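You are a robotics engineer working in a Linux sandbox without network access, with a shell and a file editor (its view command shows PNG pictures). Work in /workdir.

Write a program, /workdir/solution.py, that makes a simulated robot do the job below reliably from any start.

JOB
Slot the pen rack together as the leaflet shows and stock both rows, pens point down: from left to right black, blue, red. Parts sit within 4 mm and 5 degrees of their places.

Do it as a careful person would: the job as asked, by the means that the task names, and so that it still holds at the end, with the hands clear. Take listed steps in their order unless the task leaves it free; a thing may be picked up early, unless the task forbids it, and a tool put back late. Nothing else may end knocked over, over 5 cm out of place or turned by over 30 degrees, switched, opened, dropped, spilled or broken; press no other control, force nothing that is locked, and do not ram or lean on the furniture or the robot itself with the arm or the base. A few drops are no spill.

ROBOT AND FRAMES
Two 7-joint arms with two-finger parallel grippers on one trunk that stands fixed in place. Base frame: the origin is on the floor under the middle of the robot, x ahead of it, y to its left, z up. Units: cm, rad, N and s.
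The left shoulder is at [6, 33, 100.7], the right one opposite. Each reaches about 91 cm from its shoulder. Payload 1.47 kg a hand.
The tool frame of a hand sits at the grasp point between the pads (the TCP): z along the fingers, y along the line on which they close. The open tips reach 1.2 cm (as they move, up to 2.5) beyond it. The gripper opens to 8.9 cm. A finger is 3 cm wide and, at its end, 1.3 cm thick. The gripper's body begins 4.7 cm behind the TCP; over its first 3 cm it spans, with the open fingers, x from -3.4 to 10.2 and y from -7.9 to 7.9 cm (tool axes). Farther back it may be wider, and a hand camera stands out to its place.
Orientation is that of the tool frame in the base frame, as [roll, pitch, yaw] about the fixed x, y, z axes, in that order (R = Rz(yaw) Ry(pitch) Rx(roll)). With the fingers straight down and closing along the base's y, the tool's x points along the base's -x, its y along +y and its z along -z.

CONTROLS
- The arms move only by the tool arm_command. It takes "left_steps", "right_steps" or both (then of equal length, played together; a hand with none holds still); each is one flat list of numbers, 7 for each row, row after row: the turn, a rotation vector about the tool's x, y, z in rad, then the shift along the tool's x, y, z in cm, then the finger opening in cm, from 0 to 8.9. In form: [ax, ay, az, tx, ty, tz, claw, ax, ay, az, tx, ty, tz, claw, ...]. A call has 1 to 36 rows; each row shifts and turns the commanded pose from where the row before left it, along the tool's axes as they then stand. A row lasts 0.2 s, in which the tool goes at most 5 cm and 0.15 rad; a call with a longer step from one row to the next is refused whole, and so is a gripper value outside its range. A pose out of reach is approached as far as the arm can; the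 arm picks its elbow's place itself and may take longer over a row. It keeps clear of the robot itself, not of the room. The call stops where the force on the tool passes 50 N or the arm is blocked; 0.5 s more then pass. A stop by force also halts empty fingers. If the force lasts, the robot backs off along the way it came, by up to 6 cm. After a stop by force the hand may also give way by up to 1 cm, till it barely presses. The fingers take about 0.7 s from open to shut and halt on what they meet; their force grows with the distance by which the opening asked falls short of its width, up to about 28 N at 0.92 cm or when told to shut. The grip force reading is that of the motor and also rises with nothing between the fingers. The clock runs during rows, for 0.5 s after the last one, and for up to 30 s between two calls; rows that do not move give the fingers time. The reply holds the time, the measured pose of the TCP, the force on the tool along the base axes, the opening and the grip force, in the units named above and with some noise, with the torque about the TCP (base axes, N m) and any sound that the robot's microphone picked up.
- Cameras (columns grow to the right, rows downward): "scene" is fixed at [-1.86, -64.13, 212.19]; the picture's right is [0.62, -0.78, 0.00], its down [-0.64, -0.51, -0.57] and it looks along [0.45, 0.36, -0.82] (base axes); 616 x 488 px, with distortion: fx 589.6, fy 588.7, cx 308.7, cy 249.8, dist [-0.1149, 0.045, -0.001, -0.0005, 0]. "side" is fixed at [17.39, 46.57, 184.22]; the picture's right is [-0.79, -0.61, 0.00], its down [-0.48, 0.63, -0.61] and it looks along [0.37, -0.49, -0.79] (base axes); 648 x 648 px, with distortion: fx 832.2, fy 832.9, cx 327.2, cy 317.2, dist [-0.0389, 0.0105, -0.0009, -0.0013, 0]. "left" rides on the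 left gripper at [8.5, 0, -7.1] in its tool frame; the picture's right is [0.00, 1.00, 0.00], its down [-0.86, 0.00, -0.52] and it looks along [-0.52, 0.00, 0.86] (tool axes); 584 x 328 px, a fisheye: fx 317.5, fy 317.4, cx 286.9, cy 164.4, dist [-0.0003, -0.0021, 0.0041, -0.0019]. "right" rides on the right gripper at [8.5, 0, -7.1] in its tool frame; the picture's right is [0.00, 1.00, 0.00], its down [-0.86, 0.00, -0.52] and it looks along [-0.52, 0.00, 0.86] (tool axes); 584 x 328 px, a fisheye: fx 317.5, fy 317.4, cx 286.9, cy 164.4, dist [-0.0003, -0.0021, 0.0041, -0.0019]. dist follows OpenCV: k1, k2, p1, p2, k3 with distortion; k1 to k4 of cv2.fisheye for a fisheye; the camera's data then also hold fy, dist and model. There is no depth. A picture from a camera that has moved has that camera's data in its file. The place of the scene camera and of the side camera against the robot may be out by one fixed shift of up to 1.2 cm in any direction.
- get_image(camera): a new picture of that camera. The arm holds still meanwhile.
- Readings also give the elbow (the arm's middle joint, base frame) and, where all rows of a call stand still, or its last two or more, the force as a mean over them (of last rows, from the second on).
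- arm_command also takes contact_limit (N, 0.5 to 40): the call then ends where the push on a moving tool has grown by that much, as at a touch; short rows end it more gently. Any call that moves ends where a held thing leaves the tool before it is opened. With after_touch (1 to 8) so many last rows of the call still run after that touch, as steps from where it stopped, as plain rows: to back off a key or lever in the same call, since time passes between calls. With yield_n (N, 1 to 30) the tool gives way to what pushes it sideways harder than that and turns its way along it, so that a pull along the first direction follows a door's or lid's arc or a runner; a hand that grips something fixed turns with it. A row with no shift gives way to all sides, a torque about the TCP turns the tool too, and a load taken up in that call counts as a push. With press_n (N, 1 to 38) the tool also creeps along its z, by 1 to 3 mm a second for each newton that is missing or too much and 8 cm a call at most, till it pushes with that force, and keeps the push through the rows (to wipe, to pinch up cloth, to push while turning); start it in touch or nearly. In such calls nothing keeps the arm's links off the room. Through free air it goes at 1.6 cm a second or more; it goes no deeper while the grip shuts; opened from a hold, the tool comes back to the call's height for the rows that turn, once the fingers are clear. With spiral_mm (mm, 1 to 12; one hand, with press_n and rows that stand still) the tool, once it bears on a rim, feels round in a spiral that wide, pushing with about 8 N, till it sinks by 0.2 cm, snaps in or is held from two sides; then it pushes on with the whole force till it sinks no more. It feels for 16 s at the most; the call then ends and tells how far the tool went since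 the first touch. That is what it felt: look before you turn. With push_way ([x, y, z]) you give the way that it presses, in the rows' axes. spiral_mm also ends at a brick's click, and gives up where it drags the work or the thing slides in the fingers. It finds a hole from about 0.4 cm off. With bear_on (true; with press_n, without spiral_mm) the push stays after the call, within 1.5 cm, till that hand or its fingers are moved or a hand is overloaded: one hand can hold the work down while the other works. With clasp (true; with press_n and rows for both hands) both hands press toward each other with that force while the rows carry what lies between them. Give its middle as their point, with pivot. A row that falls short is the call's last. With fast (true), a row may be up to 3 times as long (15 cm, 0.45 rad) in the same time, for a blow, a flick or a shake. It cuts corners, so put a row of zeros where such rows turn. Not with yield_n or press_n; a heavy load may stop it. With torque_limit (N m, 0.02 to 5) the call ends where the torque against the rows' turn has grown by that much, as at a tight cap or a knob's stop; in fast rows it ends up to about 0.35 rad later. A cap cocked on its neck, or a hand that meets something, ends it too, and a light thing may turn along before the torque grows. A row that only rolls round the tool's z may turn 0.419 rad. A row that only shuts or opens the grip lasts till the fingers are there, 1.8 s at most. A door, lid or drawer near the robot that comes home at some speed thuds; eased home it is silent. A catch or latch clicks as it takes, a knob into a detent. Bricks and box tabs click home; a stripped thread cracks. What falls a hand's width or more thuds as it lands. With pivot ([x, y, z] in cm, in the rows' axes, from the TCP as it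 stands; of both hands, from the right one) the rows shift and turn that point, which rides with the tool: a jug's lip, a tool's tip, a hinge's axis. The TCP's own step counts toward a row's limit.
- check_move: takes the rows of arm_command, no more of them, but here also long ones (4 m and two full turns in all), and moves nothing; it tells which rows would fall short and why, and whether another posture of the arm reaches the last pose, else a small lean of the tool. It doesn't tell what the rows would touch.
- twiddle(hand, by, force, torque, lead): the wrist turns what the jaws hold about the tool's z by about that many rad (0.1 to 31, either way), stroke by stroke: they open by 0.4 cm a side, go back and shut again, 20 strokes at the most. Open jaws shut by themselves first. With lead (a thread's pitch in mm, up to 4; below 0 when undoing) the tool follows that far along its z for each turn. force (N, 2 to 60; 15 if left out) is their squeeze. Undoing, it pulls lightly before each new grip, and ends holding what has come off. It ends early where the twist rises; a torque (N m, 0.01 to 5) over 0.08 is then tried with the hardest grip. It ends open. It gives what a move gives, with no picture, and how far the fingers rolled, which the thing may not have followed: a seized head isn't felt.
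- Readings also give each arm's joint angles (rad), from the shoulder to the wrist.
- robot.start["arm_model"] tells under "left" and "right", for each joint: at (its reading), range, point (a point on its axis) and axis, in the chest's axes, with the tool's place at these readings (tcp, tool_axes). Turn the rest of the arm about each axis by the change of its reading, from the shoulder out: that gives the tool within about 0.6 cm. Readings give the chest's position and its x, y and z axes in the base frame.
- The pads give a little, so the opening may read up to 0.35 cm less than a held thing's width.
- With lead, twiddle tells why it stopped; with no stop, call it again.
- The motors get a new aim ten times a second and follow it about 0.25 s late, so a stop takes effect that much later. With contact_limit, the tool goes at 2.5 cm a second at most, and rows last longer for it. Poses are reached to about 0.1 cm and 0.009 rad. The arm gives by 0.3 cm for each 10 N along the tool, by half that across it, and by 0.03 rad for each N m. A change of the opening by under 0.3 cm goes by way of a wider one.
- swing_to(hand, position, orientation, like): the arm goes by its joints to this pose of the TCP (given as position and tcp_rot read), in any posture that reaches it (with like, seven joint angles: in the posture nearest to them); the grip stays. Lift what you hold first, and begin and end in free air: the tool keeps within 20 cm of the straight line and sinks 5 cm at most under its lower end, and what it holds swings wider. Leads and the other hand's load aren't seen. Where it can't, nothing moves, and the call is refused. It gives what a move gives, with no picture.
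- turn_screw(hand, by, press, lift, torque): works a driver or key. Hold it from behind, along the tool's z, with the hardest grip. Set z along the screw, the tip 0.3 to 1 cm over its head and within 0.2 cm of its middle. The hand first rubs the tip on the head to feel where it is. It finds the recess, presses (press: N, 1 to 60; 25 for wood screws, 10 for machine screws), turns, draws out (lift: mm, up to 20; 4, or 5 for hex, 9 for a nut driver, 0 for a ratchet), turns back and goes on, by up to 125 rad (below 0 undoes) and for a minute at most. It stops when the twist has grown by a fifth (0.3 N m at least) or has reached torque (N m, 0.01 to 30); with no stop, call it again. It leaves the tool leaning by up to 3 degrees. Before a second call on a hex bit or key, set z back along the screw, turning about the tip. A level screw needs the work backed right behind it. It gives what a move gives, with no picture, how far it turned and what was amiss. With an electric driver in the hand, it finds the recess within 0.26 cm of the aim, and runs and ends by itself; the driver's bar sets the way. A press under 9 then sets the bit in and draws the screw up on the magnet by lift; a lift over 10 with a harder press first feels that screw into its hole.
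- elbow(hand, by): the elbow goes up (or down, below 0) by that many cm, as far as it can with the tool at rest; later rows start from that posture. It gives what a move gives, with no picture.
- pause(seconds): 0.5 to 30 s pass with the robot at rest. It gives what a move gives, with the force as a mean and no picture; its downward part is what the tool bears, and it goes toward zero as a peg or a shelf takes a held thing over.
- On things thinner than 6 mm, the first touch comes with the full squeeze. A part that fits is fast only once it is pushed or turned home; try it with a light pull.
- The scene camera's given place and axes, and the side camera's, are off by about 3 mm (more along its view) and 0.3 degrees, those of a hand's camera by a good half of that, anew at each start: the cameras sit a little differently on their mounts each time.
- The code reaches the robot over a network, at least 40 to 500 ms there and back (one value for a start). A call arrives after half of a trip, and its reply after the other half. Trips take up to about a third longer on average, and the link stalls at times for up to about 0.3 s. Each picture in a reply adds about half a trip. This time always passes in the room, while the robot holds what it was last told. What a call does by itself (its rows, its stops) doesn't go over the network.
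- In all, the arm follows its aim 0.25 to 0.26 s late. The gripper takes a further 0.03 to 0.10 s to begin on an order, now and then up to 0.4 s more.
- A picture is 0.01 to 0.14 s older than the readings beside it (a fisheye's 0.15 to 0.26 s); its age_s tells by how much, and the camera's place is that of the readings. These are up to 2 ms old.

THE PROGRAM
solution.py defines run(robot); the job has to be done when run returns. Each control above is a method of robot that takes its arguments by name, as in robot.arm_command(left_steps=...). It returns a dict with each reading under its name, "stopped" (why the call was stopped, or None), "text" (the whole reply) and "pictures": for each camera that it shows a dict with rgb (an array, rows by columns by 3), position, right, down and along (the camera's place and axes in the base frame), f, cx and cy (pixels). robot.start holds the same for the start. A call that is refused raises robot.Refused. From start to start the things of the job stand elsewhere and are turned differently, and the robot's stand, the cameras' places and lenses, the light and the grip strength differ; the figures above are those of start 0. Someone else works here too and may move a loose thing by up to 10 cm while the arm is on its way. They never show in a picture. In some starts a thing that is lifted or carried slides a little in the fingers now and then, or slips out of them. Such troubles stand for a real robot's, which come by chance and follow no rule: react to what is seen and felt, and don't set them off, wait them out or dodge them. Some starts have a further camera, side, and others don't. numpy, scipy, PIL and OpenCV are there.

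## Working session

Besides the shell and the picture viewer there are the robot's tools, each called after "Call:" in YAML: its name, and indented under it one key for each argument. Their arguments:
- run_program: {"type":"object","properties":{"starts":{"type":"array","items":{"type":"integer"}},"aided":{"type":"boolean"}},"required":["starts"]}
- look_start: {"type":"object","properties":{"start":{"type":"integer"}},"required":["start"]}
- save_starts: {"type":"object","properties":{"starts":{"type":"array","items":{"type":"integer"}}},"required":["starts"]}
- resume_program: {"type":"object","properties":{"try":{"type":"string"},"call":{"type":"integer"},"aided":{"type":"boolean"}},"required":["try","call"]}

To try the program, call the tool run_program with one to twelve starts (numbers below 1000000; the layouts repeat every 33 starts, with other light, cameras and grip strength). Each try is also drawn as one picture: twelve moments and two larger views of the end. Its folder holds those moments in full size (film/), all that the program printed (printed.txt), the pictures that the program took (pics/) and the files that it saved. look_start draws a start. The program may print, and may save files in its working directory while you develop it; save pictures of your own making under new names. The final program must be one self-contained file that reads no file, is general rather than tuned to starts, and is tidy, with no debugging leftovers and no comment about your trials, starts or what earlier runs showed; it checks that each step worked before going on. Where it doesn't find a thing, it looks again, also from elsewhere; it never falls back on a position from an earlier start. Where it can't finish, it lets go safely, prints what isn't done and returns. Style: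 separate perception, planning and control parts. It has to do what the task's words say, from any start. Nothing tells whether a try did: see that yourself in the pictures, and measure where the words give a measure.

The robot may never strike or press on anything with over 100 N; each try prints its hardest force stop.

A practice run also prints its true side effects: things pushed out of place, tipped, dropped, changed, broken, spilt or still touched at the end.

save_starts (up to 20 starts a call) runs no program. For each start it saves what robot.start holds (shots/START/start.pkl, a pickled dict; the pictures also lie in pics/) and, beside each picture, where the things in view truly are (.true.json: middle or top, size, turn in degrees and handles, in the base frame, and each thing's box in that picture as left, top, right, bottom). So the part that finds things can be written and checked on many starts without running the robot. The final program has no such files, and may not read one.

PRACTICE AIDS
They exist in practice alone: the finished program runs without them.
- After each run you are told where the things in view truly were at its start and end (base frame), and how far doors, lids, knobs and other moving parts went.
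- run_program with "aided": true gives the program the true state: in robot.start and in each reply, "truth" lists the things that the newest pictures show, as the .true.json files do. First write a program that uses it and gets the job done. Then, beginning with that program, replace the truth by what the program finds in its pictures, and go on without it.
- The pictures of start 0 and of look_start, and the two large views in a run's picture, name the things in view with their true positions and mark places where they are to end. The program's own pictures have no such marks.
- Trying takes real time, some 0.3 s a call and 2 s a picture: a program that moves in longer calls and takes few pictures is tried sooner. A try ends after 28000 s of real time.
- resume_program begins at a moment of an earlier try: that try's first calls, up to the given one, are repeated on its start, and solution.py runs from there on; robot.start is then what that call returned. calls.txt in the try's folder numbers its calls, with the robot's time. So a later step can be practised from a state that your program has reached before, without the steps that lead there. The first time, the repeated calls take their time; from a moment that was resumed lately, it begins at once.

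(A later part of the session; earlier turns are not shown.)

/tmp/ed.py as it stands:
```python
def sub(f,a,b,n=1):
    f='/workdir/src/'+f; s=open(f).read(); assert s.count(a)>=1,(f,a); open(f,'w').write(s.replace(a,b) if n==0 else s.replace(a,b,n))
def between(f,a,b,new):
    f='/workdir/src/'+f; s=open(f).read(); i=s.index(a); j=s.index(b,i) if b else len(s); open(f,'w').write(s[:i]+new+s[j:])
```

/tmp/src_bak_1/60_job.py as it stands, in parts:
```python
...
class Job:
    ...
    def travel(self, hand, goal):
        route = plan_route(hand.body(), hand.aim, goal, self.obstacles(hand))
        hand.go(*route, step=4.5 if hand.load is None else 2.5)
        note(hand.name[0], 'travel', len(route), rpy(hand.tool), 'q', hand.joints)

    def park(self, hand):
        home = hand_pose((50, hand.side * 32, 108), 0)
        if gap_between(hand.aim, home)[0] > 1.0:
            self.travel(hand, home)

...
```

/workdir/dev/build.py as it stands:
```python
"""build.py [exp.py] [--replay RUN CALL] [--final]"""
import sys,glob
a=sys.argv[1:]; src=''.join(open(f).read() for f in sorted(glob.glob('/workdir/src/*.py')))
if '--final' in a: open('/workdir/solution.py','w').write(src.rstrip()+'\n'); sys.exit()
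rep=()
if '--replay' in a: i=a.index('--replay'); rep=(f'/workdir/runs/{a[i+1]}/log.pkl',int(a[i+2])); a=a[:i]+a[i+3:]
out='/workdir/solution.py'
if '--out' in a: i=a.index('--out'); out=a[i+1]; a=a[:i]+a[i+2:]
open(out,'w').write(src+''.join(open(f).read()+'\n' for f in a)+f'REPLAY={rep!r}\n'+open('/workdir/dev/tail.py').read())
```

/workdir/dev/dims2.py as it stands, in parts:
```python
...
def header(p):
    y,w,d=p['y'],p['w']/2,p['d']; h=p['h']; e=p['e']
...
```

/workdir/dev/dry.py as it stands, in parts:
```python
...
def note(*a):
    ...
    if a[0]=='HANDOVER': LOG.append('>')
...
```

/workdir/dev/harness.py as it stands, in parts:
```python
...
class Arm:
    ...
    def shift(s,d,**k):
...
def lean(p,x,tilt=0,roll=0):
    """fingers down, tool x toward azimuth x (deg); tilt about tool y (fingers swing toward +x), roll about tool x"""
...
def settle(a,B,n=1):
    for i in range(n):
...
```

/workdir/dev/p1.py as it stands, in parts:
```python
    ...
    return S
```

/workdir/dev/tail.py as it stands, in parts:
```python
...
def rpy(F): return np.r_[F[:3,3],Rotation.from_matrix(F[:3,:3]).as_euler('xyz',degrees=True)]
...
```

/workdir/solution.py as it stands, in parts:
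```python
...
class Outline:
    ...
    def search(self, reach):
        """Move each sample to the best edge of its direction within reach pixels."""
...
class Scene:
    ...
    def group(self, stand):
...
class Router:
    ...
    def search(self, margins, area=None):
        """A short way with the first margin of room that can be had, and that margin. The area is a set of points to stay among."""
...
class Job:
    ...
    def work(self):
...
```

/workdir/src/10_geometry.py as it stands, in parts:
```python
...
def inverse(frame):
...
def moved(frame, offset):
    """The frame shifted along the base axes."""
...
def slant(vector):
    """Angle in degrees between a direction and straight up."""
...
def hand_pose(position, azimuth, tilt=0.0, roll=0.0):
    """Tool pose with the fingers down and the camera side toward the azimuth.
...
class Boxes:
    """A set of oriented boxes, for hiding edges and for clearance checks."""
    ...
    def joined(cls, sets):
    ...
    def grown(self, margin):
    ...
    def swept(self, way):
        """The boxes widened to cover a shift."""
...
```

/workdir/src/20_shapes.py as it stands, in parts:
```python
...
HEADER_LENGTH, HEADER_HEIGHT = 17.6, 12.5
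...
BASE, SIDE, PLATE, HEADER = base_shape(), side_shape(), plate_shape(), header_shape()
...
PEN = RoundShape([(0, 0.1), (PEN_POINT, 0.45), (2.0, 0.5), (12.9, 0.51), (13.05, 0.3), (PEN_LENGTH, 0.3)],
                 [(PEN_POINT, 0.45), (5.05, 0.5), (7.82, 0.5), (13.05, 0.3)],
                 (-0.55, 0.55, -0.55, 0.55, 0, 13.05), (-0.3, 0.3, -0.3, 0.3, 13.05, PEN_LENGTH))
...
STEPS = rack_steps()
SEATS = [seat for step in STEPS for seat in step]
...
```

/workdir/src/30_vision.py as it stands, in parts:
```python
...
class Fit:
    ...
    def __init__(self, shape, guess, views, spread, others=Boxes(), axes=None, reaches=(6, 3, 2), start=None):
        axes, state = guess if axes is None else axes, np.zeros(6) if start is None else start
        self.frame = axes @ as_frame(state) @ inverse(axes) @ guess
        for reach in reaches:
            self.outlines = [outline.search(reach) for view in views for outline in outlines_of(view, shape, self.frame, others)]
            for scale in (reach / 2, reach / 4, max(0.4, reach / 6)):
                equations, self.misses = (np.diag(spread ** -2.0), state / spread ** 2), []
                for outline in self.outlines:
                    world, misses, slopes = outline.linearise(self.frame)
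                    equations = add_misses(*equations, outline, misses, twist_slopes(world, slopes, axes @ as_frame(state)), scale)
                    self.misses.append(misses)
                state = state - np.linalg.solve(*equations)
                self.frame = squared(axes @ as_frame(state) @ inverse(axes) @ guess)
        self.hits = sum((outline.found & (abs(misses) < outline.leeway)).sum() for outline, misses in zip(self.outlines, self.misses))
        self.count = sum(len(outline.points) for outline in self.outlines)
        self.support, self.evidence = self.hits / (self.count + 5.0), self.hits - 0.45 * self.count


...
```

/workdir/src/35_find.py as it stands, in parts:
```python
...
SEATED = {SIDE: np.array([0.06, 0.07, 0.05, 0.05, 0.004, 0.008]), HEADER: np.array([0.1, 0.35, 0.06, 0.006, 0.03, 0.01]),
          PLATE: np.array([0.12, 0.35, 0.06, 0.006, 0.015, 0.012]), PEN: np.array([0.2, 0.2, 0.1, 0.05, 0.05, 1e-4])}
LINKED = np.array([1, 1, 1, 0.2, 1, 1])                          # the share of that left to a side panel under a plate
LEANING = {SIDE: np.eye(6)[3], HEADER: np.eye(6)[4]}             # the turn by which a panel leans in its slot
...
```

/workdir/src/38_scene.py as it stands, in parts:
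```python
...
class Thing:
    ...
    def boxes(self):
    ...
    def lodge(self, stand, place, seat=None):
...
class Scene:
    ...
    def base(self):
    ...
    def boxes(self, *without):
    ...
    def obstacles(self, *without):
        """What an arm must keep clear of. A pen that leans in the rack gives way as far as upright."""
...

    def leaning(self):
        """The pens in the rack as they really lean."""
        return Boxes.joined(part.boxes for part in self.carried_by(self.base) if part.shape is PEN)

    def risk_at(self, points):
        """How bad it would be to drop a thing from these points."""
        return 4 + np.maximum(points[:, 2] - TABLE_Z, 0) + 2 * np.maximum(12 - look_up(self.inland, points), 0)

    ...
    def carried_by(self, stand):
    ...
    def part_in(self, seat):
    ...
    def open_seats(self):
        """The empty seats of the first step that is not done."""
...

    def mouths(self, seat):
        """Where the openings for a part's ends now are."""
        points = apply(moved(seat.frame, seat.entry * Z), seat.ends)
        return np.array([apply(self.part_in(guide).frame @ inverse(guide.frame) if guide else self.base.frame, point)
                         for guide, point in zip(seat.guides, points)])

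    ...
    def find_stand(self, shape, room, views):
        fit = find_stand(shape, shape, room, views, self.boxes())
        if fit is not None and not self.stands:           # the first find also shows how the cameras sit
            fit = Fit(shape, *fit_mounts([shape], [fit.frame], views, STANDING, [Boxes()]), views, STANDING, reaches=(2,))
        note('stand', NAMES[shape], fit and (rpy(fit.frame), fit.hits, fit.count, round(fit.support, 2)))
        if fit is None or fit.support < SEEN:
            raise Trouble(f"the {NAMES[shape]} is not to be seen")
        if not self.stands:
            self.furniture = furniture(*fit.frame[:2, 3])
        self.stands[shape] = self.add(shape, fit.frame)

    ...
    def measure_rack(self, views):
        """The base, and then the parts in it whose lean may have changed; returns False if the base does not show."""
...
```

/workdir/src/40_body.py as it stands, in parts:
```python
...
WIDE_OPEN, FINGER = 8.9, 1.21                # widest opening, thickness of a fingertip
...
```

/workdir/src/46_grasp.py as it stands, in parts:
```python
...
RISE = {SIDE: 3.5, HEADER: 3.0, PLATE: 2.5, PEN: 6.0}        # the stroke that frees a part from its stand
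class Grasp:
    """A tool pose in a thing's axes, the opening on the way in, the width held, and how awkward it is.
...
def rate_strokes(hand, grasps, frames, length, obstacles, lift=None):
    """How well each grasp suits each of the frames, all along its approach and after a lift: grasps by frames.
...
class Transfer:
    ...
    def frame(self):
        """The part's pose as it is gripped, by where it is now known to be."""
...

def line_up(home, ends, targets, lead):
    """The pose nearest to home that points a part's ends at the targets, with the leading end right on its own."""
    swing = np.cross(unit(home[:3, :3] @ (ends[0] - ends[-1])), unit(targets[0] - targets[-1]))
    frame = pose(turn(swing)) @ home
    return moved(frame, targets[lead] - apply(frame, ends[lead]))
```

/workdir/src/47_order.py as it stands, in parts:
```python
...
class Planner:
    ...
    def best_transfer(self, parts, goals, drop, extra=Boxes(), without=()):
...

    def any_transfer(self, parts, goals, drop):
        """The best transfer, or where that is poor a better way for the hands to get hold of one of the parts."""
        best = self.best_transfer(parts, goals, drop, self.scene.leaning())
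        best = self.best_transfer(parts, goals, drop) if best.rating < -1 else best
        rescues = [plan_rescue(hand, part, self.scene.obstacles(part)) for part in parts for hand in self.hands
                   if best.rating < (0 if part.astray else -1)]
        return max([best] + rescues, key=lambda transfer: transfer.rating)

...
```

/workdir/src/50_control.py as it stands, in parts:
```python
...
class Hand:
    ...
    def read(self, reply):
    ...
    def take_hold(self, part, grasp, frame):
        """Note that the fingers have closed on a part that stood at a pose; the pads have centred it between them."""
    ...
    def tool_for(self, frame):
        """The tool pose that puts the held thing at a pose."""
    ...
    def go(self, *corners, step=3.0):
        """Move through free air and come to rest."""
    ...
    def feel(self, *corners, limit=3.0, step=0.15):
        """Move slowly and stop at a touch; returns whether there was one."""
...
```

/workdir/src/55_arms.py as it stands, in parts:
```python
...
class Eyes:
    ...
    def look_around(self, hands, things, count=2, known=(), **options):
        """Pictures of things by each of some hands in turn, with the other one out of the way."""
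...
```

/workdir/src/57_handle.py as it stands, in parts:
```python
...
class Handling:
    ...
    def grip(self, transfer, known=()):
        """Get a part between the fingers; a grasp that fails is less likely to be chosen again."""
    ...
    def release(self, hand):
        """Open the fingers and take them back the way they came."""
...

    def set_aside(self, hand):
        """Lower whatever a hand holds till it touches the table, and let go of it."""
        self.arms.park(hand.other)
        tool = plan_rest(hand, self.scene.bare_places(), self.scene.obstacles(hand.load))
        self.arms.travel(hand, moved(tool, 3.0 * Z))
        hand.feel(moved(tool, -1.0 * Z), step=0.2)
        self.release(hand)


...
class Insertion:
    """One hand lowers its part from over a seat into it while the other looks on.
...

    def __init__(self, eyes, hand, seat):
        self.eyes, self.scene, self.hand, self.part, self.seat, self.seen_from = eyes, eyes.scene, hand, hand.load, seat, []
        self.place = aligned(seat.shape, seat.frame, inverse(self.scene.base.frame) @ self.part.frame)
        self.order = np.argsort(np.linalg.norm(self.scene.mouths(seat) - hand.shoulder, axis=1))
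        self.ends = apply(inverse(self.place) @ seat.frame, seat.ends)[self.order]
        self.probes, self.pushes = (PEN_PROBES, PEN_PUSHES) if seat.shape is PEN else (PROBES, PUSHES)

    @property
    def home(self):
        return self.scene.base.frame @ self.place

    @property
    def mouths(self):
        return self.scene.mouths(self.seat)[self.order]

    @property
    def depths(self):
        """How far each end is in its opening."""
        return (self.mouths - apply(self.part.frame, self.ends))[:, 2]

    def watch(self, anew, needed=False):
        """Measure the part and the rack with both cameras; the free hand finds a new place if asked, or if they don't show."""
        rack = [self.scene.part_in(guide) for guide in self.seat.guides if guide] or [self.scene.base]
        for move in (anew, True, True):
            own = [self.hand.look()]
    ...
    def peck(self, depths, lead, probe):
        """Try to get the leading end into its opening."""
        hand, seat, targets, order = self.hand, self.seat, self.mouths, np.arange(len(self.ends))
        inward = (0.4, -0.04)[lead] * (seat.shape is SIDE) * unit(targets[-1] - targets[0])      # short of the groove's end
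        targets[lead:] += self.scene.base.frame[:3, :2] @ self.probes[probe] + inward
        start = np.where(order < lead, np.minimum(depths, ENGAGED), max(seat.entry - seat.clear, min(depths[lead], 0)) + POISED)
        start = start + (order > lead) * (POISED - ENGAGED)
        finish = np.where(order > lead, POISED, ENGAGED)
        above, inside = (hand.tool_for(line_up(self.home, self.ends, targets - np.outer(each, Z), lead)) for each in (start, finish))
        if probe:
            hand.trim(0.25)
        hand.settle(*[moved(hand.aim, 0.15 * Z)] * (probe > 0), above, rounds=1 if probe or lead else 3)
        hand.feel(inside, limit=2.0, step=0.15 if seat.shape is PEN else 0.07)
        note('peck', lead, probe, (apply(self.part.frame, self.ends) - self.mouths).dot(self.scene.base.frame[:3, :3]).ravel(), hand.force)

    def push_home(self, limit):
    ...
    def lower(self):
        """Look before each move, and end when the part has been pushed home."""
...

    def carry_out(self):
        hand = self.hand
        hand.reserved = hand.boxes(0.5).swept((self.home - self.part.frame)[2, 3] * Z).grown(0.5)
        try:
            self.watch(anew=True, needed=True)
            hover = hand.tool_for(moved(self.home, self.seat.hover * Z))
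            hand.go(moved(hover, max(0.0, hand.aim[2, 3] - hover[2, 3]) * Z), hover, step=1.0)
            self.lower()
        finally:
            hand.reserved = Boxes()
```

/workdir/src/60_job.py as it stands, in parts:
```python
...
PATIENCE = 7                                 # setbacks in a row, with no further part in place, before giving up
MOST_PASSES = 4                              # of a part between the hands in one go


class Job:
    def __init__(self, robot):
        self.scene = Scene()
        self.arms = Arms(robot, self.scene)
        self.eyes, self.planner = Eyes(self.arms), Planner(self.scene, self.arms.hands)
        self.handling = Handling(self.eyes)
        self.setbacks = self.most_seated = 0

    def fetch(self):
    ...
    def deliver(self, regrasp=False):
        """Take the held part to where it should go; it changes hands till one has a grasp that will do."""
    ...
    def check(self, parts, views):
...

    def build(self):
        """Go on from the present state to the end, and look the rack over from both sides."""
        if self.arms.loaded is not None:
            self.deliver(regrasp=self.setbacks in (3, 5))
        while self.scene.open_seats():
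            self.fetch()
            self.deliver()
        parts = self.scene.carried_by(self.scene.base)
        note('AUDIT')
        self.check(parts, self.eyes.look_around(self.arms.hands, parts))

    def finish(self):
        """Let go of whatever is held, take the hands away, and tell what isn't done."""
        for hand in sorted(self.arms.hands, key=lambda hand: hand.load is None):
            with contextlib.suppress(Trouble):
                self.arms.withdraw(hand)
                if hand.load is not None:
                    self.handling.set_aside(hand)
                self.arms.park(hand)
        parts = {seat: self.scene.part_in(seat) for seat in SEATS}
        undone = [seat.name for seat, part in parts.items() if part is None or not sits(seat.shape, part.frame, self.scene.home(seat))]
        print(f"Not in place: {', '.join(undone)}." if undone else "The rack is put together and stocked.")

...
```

```bash
cd /workdir && cat > /tmp/e2.py <<'E'
exec(open('/tmp/ed.py').read())
sub('57_handle.py','step=0.15 if seat.shape is PEN else 0.07)','step=0.1 if seat.shape is PEN else 0.07)')
sub('35_find.py','PEN: np.array([0.2, 0.2, 0.1, 0.05, 0.05, 1e-4])}\nLINKED','PEN: np.array([0.2, 0.2, 0.1, 0.065, 0.065, 1e-4])}\nLINKED')
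sub('38_scene.py','''    def mouths(self, seat):''','''    @property
    def shear(self):
        """How far the back plate is off to the left, with the side panels leaning under it."""
        return (inverse(self.base.frame) @ self.part_in(STEPS[1][1]).frame)[1, 3]

    def leans(self, part):
        """Whether a part in the rack is too crooked: a pen in its hole, or the header along with the side panels."""
        return slant(part.frame[:3, 2]) > 4.9 if part.shape is PEN else part.shape is HEADER and abs(self.shear) > 0.3

    def mouths(self, seat):''')
sub('46_grasp.py','''def line_up(''','''def plan_nudge(hands, home, side, obstacles):
    """The hand that best sets its shut fingers against one edge of the header at home, and its pose there."""
    edge = (0, side * (HEADER_LENGTH / 2 + FINGER), HEADER_HEIGHT - 1.2)
    nudges = [Grasp(hand_pose(edge, azimuth, tilt) @ shift(0, 0, -1.5), 0.0, 0.0, 0.0, approach=side * Y)
              for azimuth in (0, 180) for tilt in range(-40, 41, 5)]
    ratings = np.array([rate_strokes(hand, nudges, home[None], RISE[HEADER], obstacles)[:, 0] for hand in hands])
    hand, best = np.unravel_index(ratings.argmax(), ratings.shape)
    return hands[hand], home @ nudges[best].tool


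def line_up(''')
sub('57_handle.py','''    def set_aside(self, hand):''','''    def square_up(self, header):
        """Push the header's edge with a fingertip till the leaning rack stands straight."""
        home, side = self.scene.home(header.seat), np.sign(self.scene.shear)
        hand, tool = plan_nudge(self.arms.hands, home, side, self.scene.obstacles(header))
        beside = moved(tool, RISE[HEADER] * side * home[:3, 1])
        note('SQUARE', hand.name, self.scene.shear, rpy(tool))
        self.arms.park(hand.other)
        hand.grip(0.0)
        self.arms.travel(hand, beside)
        hand.feel(tool, limit=2.0, step=0.1)
        hand.go(beside, step=0.5)
        self.scene.measure_rack(self.eyes.look_around([hand], [self.scene.part_in(seat) for seat in STEPS[1]]))
        note('SQUARED', self.scene.shear)

    def stand_up(self, transfer):
        """Take hold of a pen that leans in the rack and set it upright in the middle of its pocket, without taking it out."""
        hand, pen, seat = transfer.hand, transfer.part, transfer.part.seat
        note('STANDUP', seat.name, slant(pen.frame[:3, 2]))
        self.arms.park(hand.other)
        self.grip(transfer)
        hand.take_hold(pen, transfer.grasp, transfer.frame)
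        hand.errand, pen.seat = seat, None
        Insertion(self.eyes, hand, seat).set_straight()
        self.release(hand)
        pen.lodge(self.scene.base, seat.frame, seat)

    def set_aside(self, hand):''')
between('57_handle.py','    def carry_out(self):',None,'''    @contextlib.contextmanager
    def watched(self):
        """Keep the way down free of the other hand, and let that one find a place to look from."""
        self.hand.reserved = self.hand.boxes(0.5).swept((self.home - self.part.frame)[2, 3] * Z).grown(0.5)
        try:
            self.watch(anew=True, needed=True)
            yield
        finally:
            self.hand.reserved = Boxes()

    def carry_out(self):
        with self.watched():
            hand, hover = self.hand, self.hand.tool_for(moved(self.home, self.seat.hover * Z))
            hand.go(moved(hover, max(0.0, hand.aim[2, 3] - hover[2, 3]) * Z), hover, step=1.0)
            self.lower()

    def set_straight(self):
        """For a part that is in its openings already."""
        self.hand.feel(self.hand.tool_for(moved(self.home, 0.5 * Z)), step=0.1)
        with self.watched():
            self.hand.settle(self.hand.tool_for(moved(self.home, 0.5 * Z)), rounds=3)
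            self.push_home(self.pushes[0])


''')
sub('60_job.py','''MOST_PASSES = 4                              # of a part between the hands in one go
''','''MOST_PASSES = 4                              # of a part between the hands in one go
MOST_TOUCH_UPS = 2                           # of a part that is in its place but leans
''')
sub('60_job.py','''        self.setbacks = self.most_seated = 0
''','''        self.setbacks, self.most_seated, self.touched_up = 0, 0, []
''')
between('60_job.py','    def build(self):','    def finish(self):','''    def touch_up(self, seats):
        """Set the first part in these seats straight that leans and is easy to get at; returns whether there was one."""
        for part in filter(None, map(self.scene.part_in, seats)):
            if self.scene.leans(part) and self.touched_up.count(part.seat) < MOST_TOUCH_UPS:
                self.touched_up.append(part.seat)
                if part.shape is HEADER:
                    self.handling.square_up(part)
                    return True
                transfer = self.planner.regular_transfer([part], [self.scene.home(part.seat)], 1.0)
                if transfer.rating > -1:
                    self.handling.stand_up(transfer)
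                    return True
        return False

    def build(self):
        """Go on from the present state to the end, and look the rack over from both sides."""
        if self.arms.loaded is not None:
            self.deliver(regrasp=self.setbacks in (3, 5))
        while self.scene.open_seats():
            self.touch_up(STEPS[2])
            self.fetch()
            self.deliver()
        while True:
            parts = self.scene.carried_by(self.scene.base)
            note('AUDIT')
            self.check(parts, self.eyes.look_around(self.arms.hands, parts))
            if not self.touch_up(SEATS):
                return

''')
between('47_order.py','    def any_transfer(','        rescues = ','''    def regular_transfer(self, parts, goals, drop):
        """The best transfer, clear of leaning pens if that can be had."""
        best = self.best_transfer(parts, goals, drop, self.scene.leaning(*parts))
        return self.best_transfer(parts, goals, drop) if best.rating < -1 else best

    def any_transfer(self, parts, goals, drop):
        """The best transfer, or where that is poor a better way for the hands to get hold of one of the parts."""
        best = self.regular_transfer(parts, goals, drop)
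''')
between('38_scene.py','    def leaning(self):','    def risk_at','''    def leaning(self, *without):
        """The pens in the rack as they really lean."""
        return Boxes.joined(part.boxes for part in self.carried_by(self.base) if part.shape is PEN and part not in without)

''')
# the share of the latest picture
sub('30_vision.py','''        self.hits = sum((outline.found & (abs(misses) < outline.leeway)).sum() for outline, misses in zip(self.outlines, self.misses))
        self.count = sum(len(outline.points) for outline in self.outlines)
''','''        met = [outline.found & (abs(misses) < outline.leeway) for outline, misses in zip(self.outlines, self.misses)]
        self.hits, self.count = sum(map(np.sum, met)), sum(map(len, met))
        self.latest = np.concatenate([each for each, outline in zip(met, self.outlines) if outline.view is views[-1]])
''')
sub('38_scene.py',"fit.hits, fit.count, round(fit.support, 2))\n        if fit.support >= (CLEARLY","fit.hits, fit.count, round(fit.support, 2), 'last', fit.latest.sum(), len(fit.latest))\n        if fit.support >= (CLEARLY")
E
python3 /tmp/e2.py && tail -30 src/57_handle.py && cat dev/dry.py | head -80 && cat dev/e_rescue.py
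```

```text
                self.peck(depths, lead, probes[lead])
                probes[lead] += 1
            else:
                break
        raise Trouble(f"the {self.seat.name} does not go in")

    @contextlib.contextmanager
    def watched(self):
        """Keep the way down free of the other hand, and let that one find a place to look from."""
        self.hand.reserved = self.hand.boxes(0.5).swept((self.home - self.part.frame)[2, 3] * Z).grown(0.5)
        try:
            self.watch(anew=True, needed=True)
            yield
        finally:
            self.hand.reserved = Boxes()

    def carry_out(self):
        with self.watched():
            hand, hover = self.hand, self.hand.tool_for(moved(self.home, self.seat.hover * Z))
            hand.go(moved(hover, max(0.0, hand.aim[2, 3] - hover[2, 3]) * Z), hover, step=1.0)
            self.lower()

    def set_straight(self):
        """For a part that is in its openings already."""
        self.hand.feel(self.hand.tool_for(moved(self.home, 0.5 * Z)), step=0.1)
        with self.watched():
            self.hand.settle(self.hand.tool_for(moved(self.home, 0.5 * Z)), rounds=3)
            self.push_home(self.pushes[0])


"""Offline dry run of the whole job with an ideal robot and ideal sight: dry.py [layouts]"""
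_n=__name__; __name__='x'
exec(open('/workdir/dev/p1.py').read())
import traceback,copy
START=pickle.load(open('/workdir/runs/013_start1/log.pkl','rb'))[0][2]
class Fake:
    Refused=type('Refused',(Exception,),{})
    def __init__(s): s.start=START; s.T={h:toolof(START,h) for h in SH}; s.gap={h:8.9 for h in SH}; s.t=0; s.width={}; s.pics=0; s.calls=0
    def reply(s):
        o={'stopped':None,'text':''}; s.calls+=1
        for h,T in s.T.items():
            P=Posture(SH[h],T[None]); e=(3*P.frames[0,2,:3,3]-SH[h])/2
            o.update({h+'_position':T[:3,3],h+'_tcp_rot':Rotation.from_matrix(T[:3,:3]).as_euler('xyz'),h+'_finger_gap':s.gap[h],h+'_contact_force':np.zeros(3),h+'_joint angles':np.zeros(7),h+'_elbow':e})
        return o
    def arm_command(s,**k):
        for h in SH:
            for r in np.reshape(k.get(h+'_steps',[]),(-1,7)):
                assert np.linalg.norm(r[:3])<=.15 and np.linalg.norm(r[3:6])<=5
                s.T[h]=s.T[h]@pose(turn(r[:3]),r[3:6]); s.gap[h]=r[6] or s.width[h]; s.t+=max(.2,np.linalg.norm(r[3:6])/2.5*('contact_limit' in k))
        s.t+=.8; return s.reply()
    def swing_to(s,hand,position,orientation,like): s.T[hand]=pose(Rotation.from_euler('xyz',orientation).as_matrix(),position); s.t+=3; return s.reply()
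    def check_move(s,**k): return {'text':''}
    def pause(s,**k): return s.reply()
    def get_image(s,camera):
        C=s.T[camera]@CAMERA; s.pics+=1
        return {'pictures':{camera:dict(START['pictures'][camera],position=C[:3,3],right=C[:3,0],down=C[:3,1],along=C[:3,2])}}
LOG=[]
def note(*a):
    if a[0]=='pick': LOG.append(f'{a[1][:2]}:{a[2][0]}{a[3]:.1f}'+'*'*(not a[6]))
    if a[0]=='HANDOVER': LOG.append('>')
    if a[0]=='TROUBLE': LOG.append('TROUBLE '+str(a[1])[:50]+' @'+' '.join(f.name for f in traceback.extract_tb(a[1].__traceback__)[2:]))
    if a[0]=='laid': LOG.append(str(a[1][[0,1,5]].round()))
    if globals().get('DEBUG'): _print(*a)
_print=print
def setup(n):
    R=Fake(); J=Job(R); S=scene_of(n,J.scene); LOG.clear()
    for h in J.arms.hands: h.camera_offset=0
    S.measure=lambda *a,**k:True; S.measure_rack=lambda *a:True; S.survey=lambda *a,**k:None; J.eyes.acquainted=True; S.furniture=furniture(*S.base.frame[:2,3]); globals()['pen_colour']=lambda *a:None; globals()['PATIENCE']=3
    rest=S.loose(PLATE)[0].frame.copy(); rest[:3,3]=np.mean([p.frame[:3,3] for p in S.loose(PLATE)],0); rest[2,3]=74
    g=plan_grid(74.2); table=(g[...,0]>S.base.frame[0,3]-13.5)&(g[...,1]>S.base.frame[1,3]-43)&(g[...,1]<58); S.inland=CELL*distance_transform_edt(table)
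    def maps(views,colour,height,others):
        F=np.array([shift(*p) for p in g.reshape(-1,3)])
        return None,(Boxes.joined([others,Boxes([rest],[(5.6,5.7,1)])]).gaps(F,np.zeros(3),1.0).reshape(g.shape[:2])>.5)&table
    globals()['plan_maps']=maps
    def home(part,v): part.frame=part.expected; return True
    S.is_home=home; J.eyes.search=lambda *a:False
    gr=J.handling.grip
    def grip(tr,*a): R.width[tr.hand.name]=tr.grasp.width; gr(tr,*a)
    J.handling.grip=grip; globals()['print']=lambda *a,**k:LOG.append(a[0]) if a[0].startswith('Not') else None
    return R,J,S
def dry(n):
    R,J,S=setup(n); t=time.process_time(); r='ok'
    try: J.work()
    except Exception as e: r=repr(e)+' '+' '.join(f'{f.name}:{f.lineno}' for f in traceback.extract_tb(e.__traceback__)[2:])
    return f'{n:2d} {r} sim {R.t:.0f} cpu {time.process_time()-t:.0f} pics {R.pics} calls {R.calls} '+' '.join(LOG)
if _n=='__main__':
    import multiprocessing as mp; dry.__module__='__main__'; N=[int(a) for a in sys.argv[1:]] or range(33); DEBUG=False
    with mp.get_context('fork').Pool(2) as P:
        for s in P.imap(dry,N): _print(s,flush=True)

KINDS=[0,5,4,1,6,2,0,7,4,1,5,3]
def inject(J,hand,goal,seat,rnd):
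    P=hand.through(J.arms.route(hand,J.arms.above(hand,hand.tool_for(moved(goal,seat.hover*Z)))),2.5)
    k=rnd.randrange(1,len(P)); w=hand.load.grasp.width
    hand.send(P[:k]); part=hand.let_go(); hand.opening=w+1.2; hand.send([P[k],P[k],P[k],P[k]])
    note('DROP',part.name,part.colour,k,len(P),rpy(part.frame),'lowest',round(part.boxes.lowest,1))
def main_run(robot):
    import random,re
    J=Job(robot); S=J.scene; seed=int(abs(robot.start['left_position'][0])*1000+abs(robot.start['right_position'][1])*77777); rnd=random.Random(seed)
    m=re.search(r'start(\d+)',os.getcwd()); note('cwd',os.getcwd())
    seat=SEATS[KINDS[(int(m.group(1)) if m else seed)%12]]; print('testing',seat.name)
    for h in J.arms.hands: J.arms.wake(h)
    drops=fails=0
    while fails<4:
        try:
            for h in J.arms.hands: J.arms.withdraw(h)
            J.eyes.survey(fails>1)
            if J.arms.loaded is None:
                parts=S.loose(*seat.kind); odd=[p for p in parts if p.astray]
                if S.missing(*seat.kind): print('not found'); note('NOTFOUND'); break
                if drops>=2 and not odd: break
                tr=J.planner.any_transfer(odd or parts,[S.home(seat)],seat.hover)
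                if tr.rating==-np.inf: print('no grasp',rpy(tr.part.frame)); note('NOGRASP'); break
                tr.hand.errand=seat; J.handling.pick(tr)
            for passes in range(5):
                hand=J.arms.loaded
                goal=best_goal(hand,[S.home(seat)],[0.],seat.hover,S.obstacles(hand.load)) if hand.load.grasp.regular else None
                if goal is not None: break
                J.handling.hand_over(hand,[S.home(seat)],seat.hover)
            else: print('passes'); break
            if drops:
                J.arms.park(hand.other); S.confirm(hand.load,[hand.look()]+J.eyes.inspect(hand.other,[hand.load],1,lowest=84)); print('recovered',passes,'passes',fails,'fails'); note('RECOVERED'); fails=0
            if drops>=2: break
            J.arms.park(hand.other); inject(J,hand,goal,seat,rnd); drops+=1
        except Trouble as e: note('TROUBLE',e); print('T:',e); fails+=1
```

```bash
cd /workdir && sed -i 's/P.frames\[0,2,:3,3\]/P.frames[0,-1,:3,3]/' dev/dry.py && export OMP_NUM_THREADS=1 && time timeout 570 python3 dev/dry.py 22 0 1 2 3 4 5 6 7 8 9 10 11 12 13 14 15 16 2>&1 | cut -c1-260
```

```text
22 ok sim 717 cpu 58 pics 153 calls 279 ho:l0.8 [65. 52. 80.] ho:l1.1 [85. 44. -0.] si:l0.8 si:l0.2 ho:l1.0 ho:l1.0 he:l1.2 pe:r1.0 pe:r0.7 pe:r0.6 pe:r1.2 pe:l1.2 pe:l1.3
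 0 ok sim 676 cpu 45 pics 143 calls 253 si:l0.4 si:l-0.2 ho:r0.7 ho:r0.6 he:r0.7 pe:r0.8 pe:r0.6 pe:r0.5 pe:r1.0 pe:r1.2 pe:r1.2
 1 ok sim 671 cpu 45 pics 143 calls 251 si:l1.1 si:l0.2 ho:r1.1 ho:r0.6 he:l1.5 pe:r1.1 pe:r0.7 pe:l0.7 pe:r1.2 pe:r1.0 pe:l1.3
 2 ok sim 649 cpu 40 pics 143 calls 248 si:l1.1 si:l0.2 ho:r1.2 ho:l0.8 he:l1.5 pe:r1.1 pe:r0.7 pe:l0.7 pe:r1.2 pe:r1.0 pe:r1.2
 3 ok sim 660 cpu 38 pics 143 calls 250 si:l0.4 si:l0.0 ho:r1.1 ho:r1.1 he:l1.5 pe:r0.8 pe:r0.6 pe:l0.7 pe:r1.0 pe:r1.1 pe:r1.2
 4 ok sim 736 cpu 49 pics 153 calls 281 ho:l0.1 [64. 51. 80.] ho:l0.6 [ 82.  34. -20.] si:l1.0 si:l0.2 ho:l1.0 ho:l1.0 he:l1.2 pe:r1.0 pe:r0.7 pe:l0.6 pe:r1.2 pe:r1.1 pe:l1.2
 5 ok sim 674 cpu 45 pics 148 calls 264 ho:l0.5 [ 82.  42. -20.] si:l1.1 si:l0.2 ho:l1.1 ho:l1.1 he:l1.4 pe:r1.0 pe:r0.8 pe:r0.6 pe:r1.1 pe:r1.1 pe:l1.3
 6 ok sim 716 cpu 52 pics 153 calls 280 ho:l0.1 [ 57. -21.  -0.] ho:l0.5 [64. 47. 80.] si:l0.9 si:l-0.1 ho:l1.1 ho:l1.0 he:l1.1 pe:r1.0 pe:r0.7 pe:r0.6 pe:r0.9 pe:l0.8 pe:r1.3
 7 ok sim 679 cpu 44 pics 148 calls 264 ho:r0.8 [ 67. -33.  60.] si:l0.5 si:l0.1 ho:r1.0 ho:r1.1 he:l0.7 pe:r0.8 pe:r0.7 pe:r0.8 pe:r0.7 pe:r0.8 pe:r1.2
 8 ok sim 651 cpu 39 pics 143 calls 249 si:l1.2 si:l0.1 ho:r1.0 ho:r1.0 he:l1.3 pe:r1.1 pe:r0.7 pe:r0.6 pe:r1.1 pe:r1.1 pe:r1.2
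 9 ok sim 650 cpu 40 pics 143 calls 251 si:l1.1 si:l0.2 ho:l1.2 ho:l1.3 he:l1.6 pe:l0.9 pe:r0.6 pe:r0.9 pe:r1.1 pe:r0.8 pe:r1.3
10 ok sim 662 cpu 52 pics 148 calls 264 ho:l0.6 [ 57. -21.  -0.] si:l0.9 si:l0.2 ho:l1.1 ho:l0.8 he:l0.9 pe:r0.8 pe:r0.7 pe:l0.7 pe:r0.9 pe:r1.0 pe:r1.2
11 ok sim 681 cpu 60 pics 143 calls 253 si:l-0.1 si:l-0.1 ho:r0.9 ho:r0.2 he:l0.2 pe:r0.8 pe:r0.6 pe:l0.7 pe:r0.7 pe:r1.0 pe:r1.2
12 ok sim 657 cpu 61 pics 143 calls 249 si:l1.1 si:l0.2 ho:l1.3 ho:l1.1 he:l1.6 pe:r0.8 pe:r0.7 pe:l0.7 pe:r1.0 pe:r1.2 pe:r1.2
13 ok sim 641 cpu 54 pics 143 calls 249 si:l1.0 si:l0.1 ho:r1.3 ho:r1.1 he:l1.3 pe:r1.1 pe:r0.6 pe:l0.6 pe:r0.8 pe:r1.0 pe:r1.2
14 ok sim 651 cpu 45 pics 143 calls 249 si:l0.6 si:l0.1 ho:l1.3 ho:l0.6 he:l1.5 pe:r0.8 pe:r0.7 pe:l0.9 pe:r1.1 pe:r1.2 pe:r1.2
15 ok sim 655 cpu 45 pics 143 calls 249 si:l1.1 si:l0.2 ho:l1.3 ho:r1.0 he:l1.5 pe:r1.0 pe:r0.7 pe:l0.7 pe:r1.1 pe:r1.1 pe:r1.2
16 ok sim 681 cpu 47 pics 148 calls 265 ho:r1.2 [ 79. -21. -40.] si:l0.5 si:l0.2 ho:r1.1 ho:r1.0 he:l0.7 pe:r1.0 pe:r0.6 pe:l0.7 pe:l0.9 pe:r0.9 pe:r1.2
real	7m35.223s
user	14m4.308s
sys	0m19.087s
```

```bash
cd /workdir && grep -h "cwd" runs/024_start*/notes.txt | head -3; cat > dev/e_touch.py <<'E'

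def main_run(robot):
    import re
    J=Job(robot); S=J.scene; m=re.search(r'start(\d+)',os.getcwd()); n=int(m.group(1)) if m else int(abs(robot.start['left_position'][0])*100)
    note('variant',n%3)
    if n%3==1:
        leans=S.leans; S.leans=lambda p: (slant(p.frame[:3,2])>3.6 and p.seat not in J.touched_up) or leans(p) if p.shape is PEN else leans(p)
    if n%3==0:
        fill=J.fill; done=[]
        def fill2(hand,seat,goal):
            fill(hand,seat,goal)
            if len(S.carried_by(S.base))==(8,11)[n%2] and not done:
                done.append(1); header=S.part_in(STEPS[2][0]); home=S.home(header.seat); side=(1,-1)[n//6%2]
                h,tool=plan_nudge(J.arms.hands,home,side,S.obstacles(header)); b=moved(tool,3*side*home[:3,1])
                J.arms.park(h.other); h.grip(0.); J.arms.travel(h,b); h.feel(moved(tool,-1.1*side*home[:3,1]),limit=1.5,step=.05); h.go(b,step=.5)
                S.measure_rack(J.eyes.look_around([h],[S.part_in(s) for s in STEPS[1]])); note('SHEARED',side,S.shear)
        J.fill=fill2
    J.work()
E
python3 dev/build.py dev/e_touch.py && python3 -c "import ast;ast.parse(open('solution.py').read())"
```

```text
[0 0s] cwd /workdir/runs/024_start0
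[0 0s] cwd /workdir/runs/024_start1
[0 0s] cwd /workdir/runs/024_start2
```

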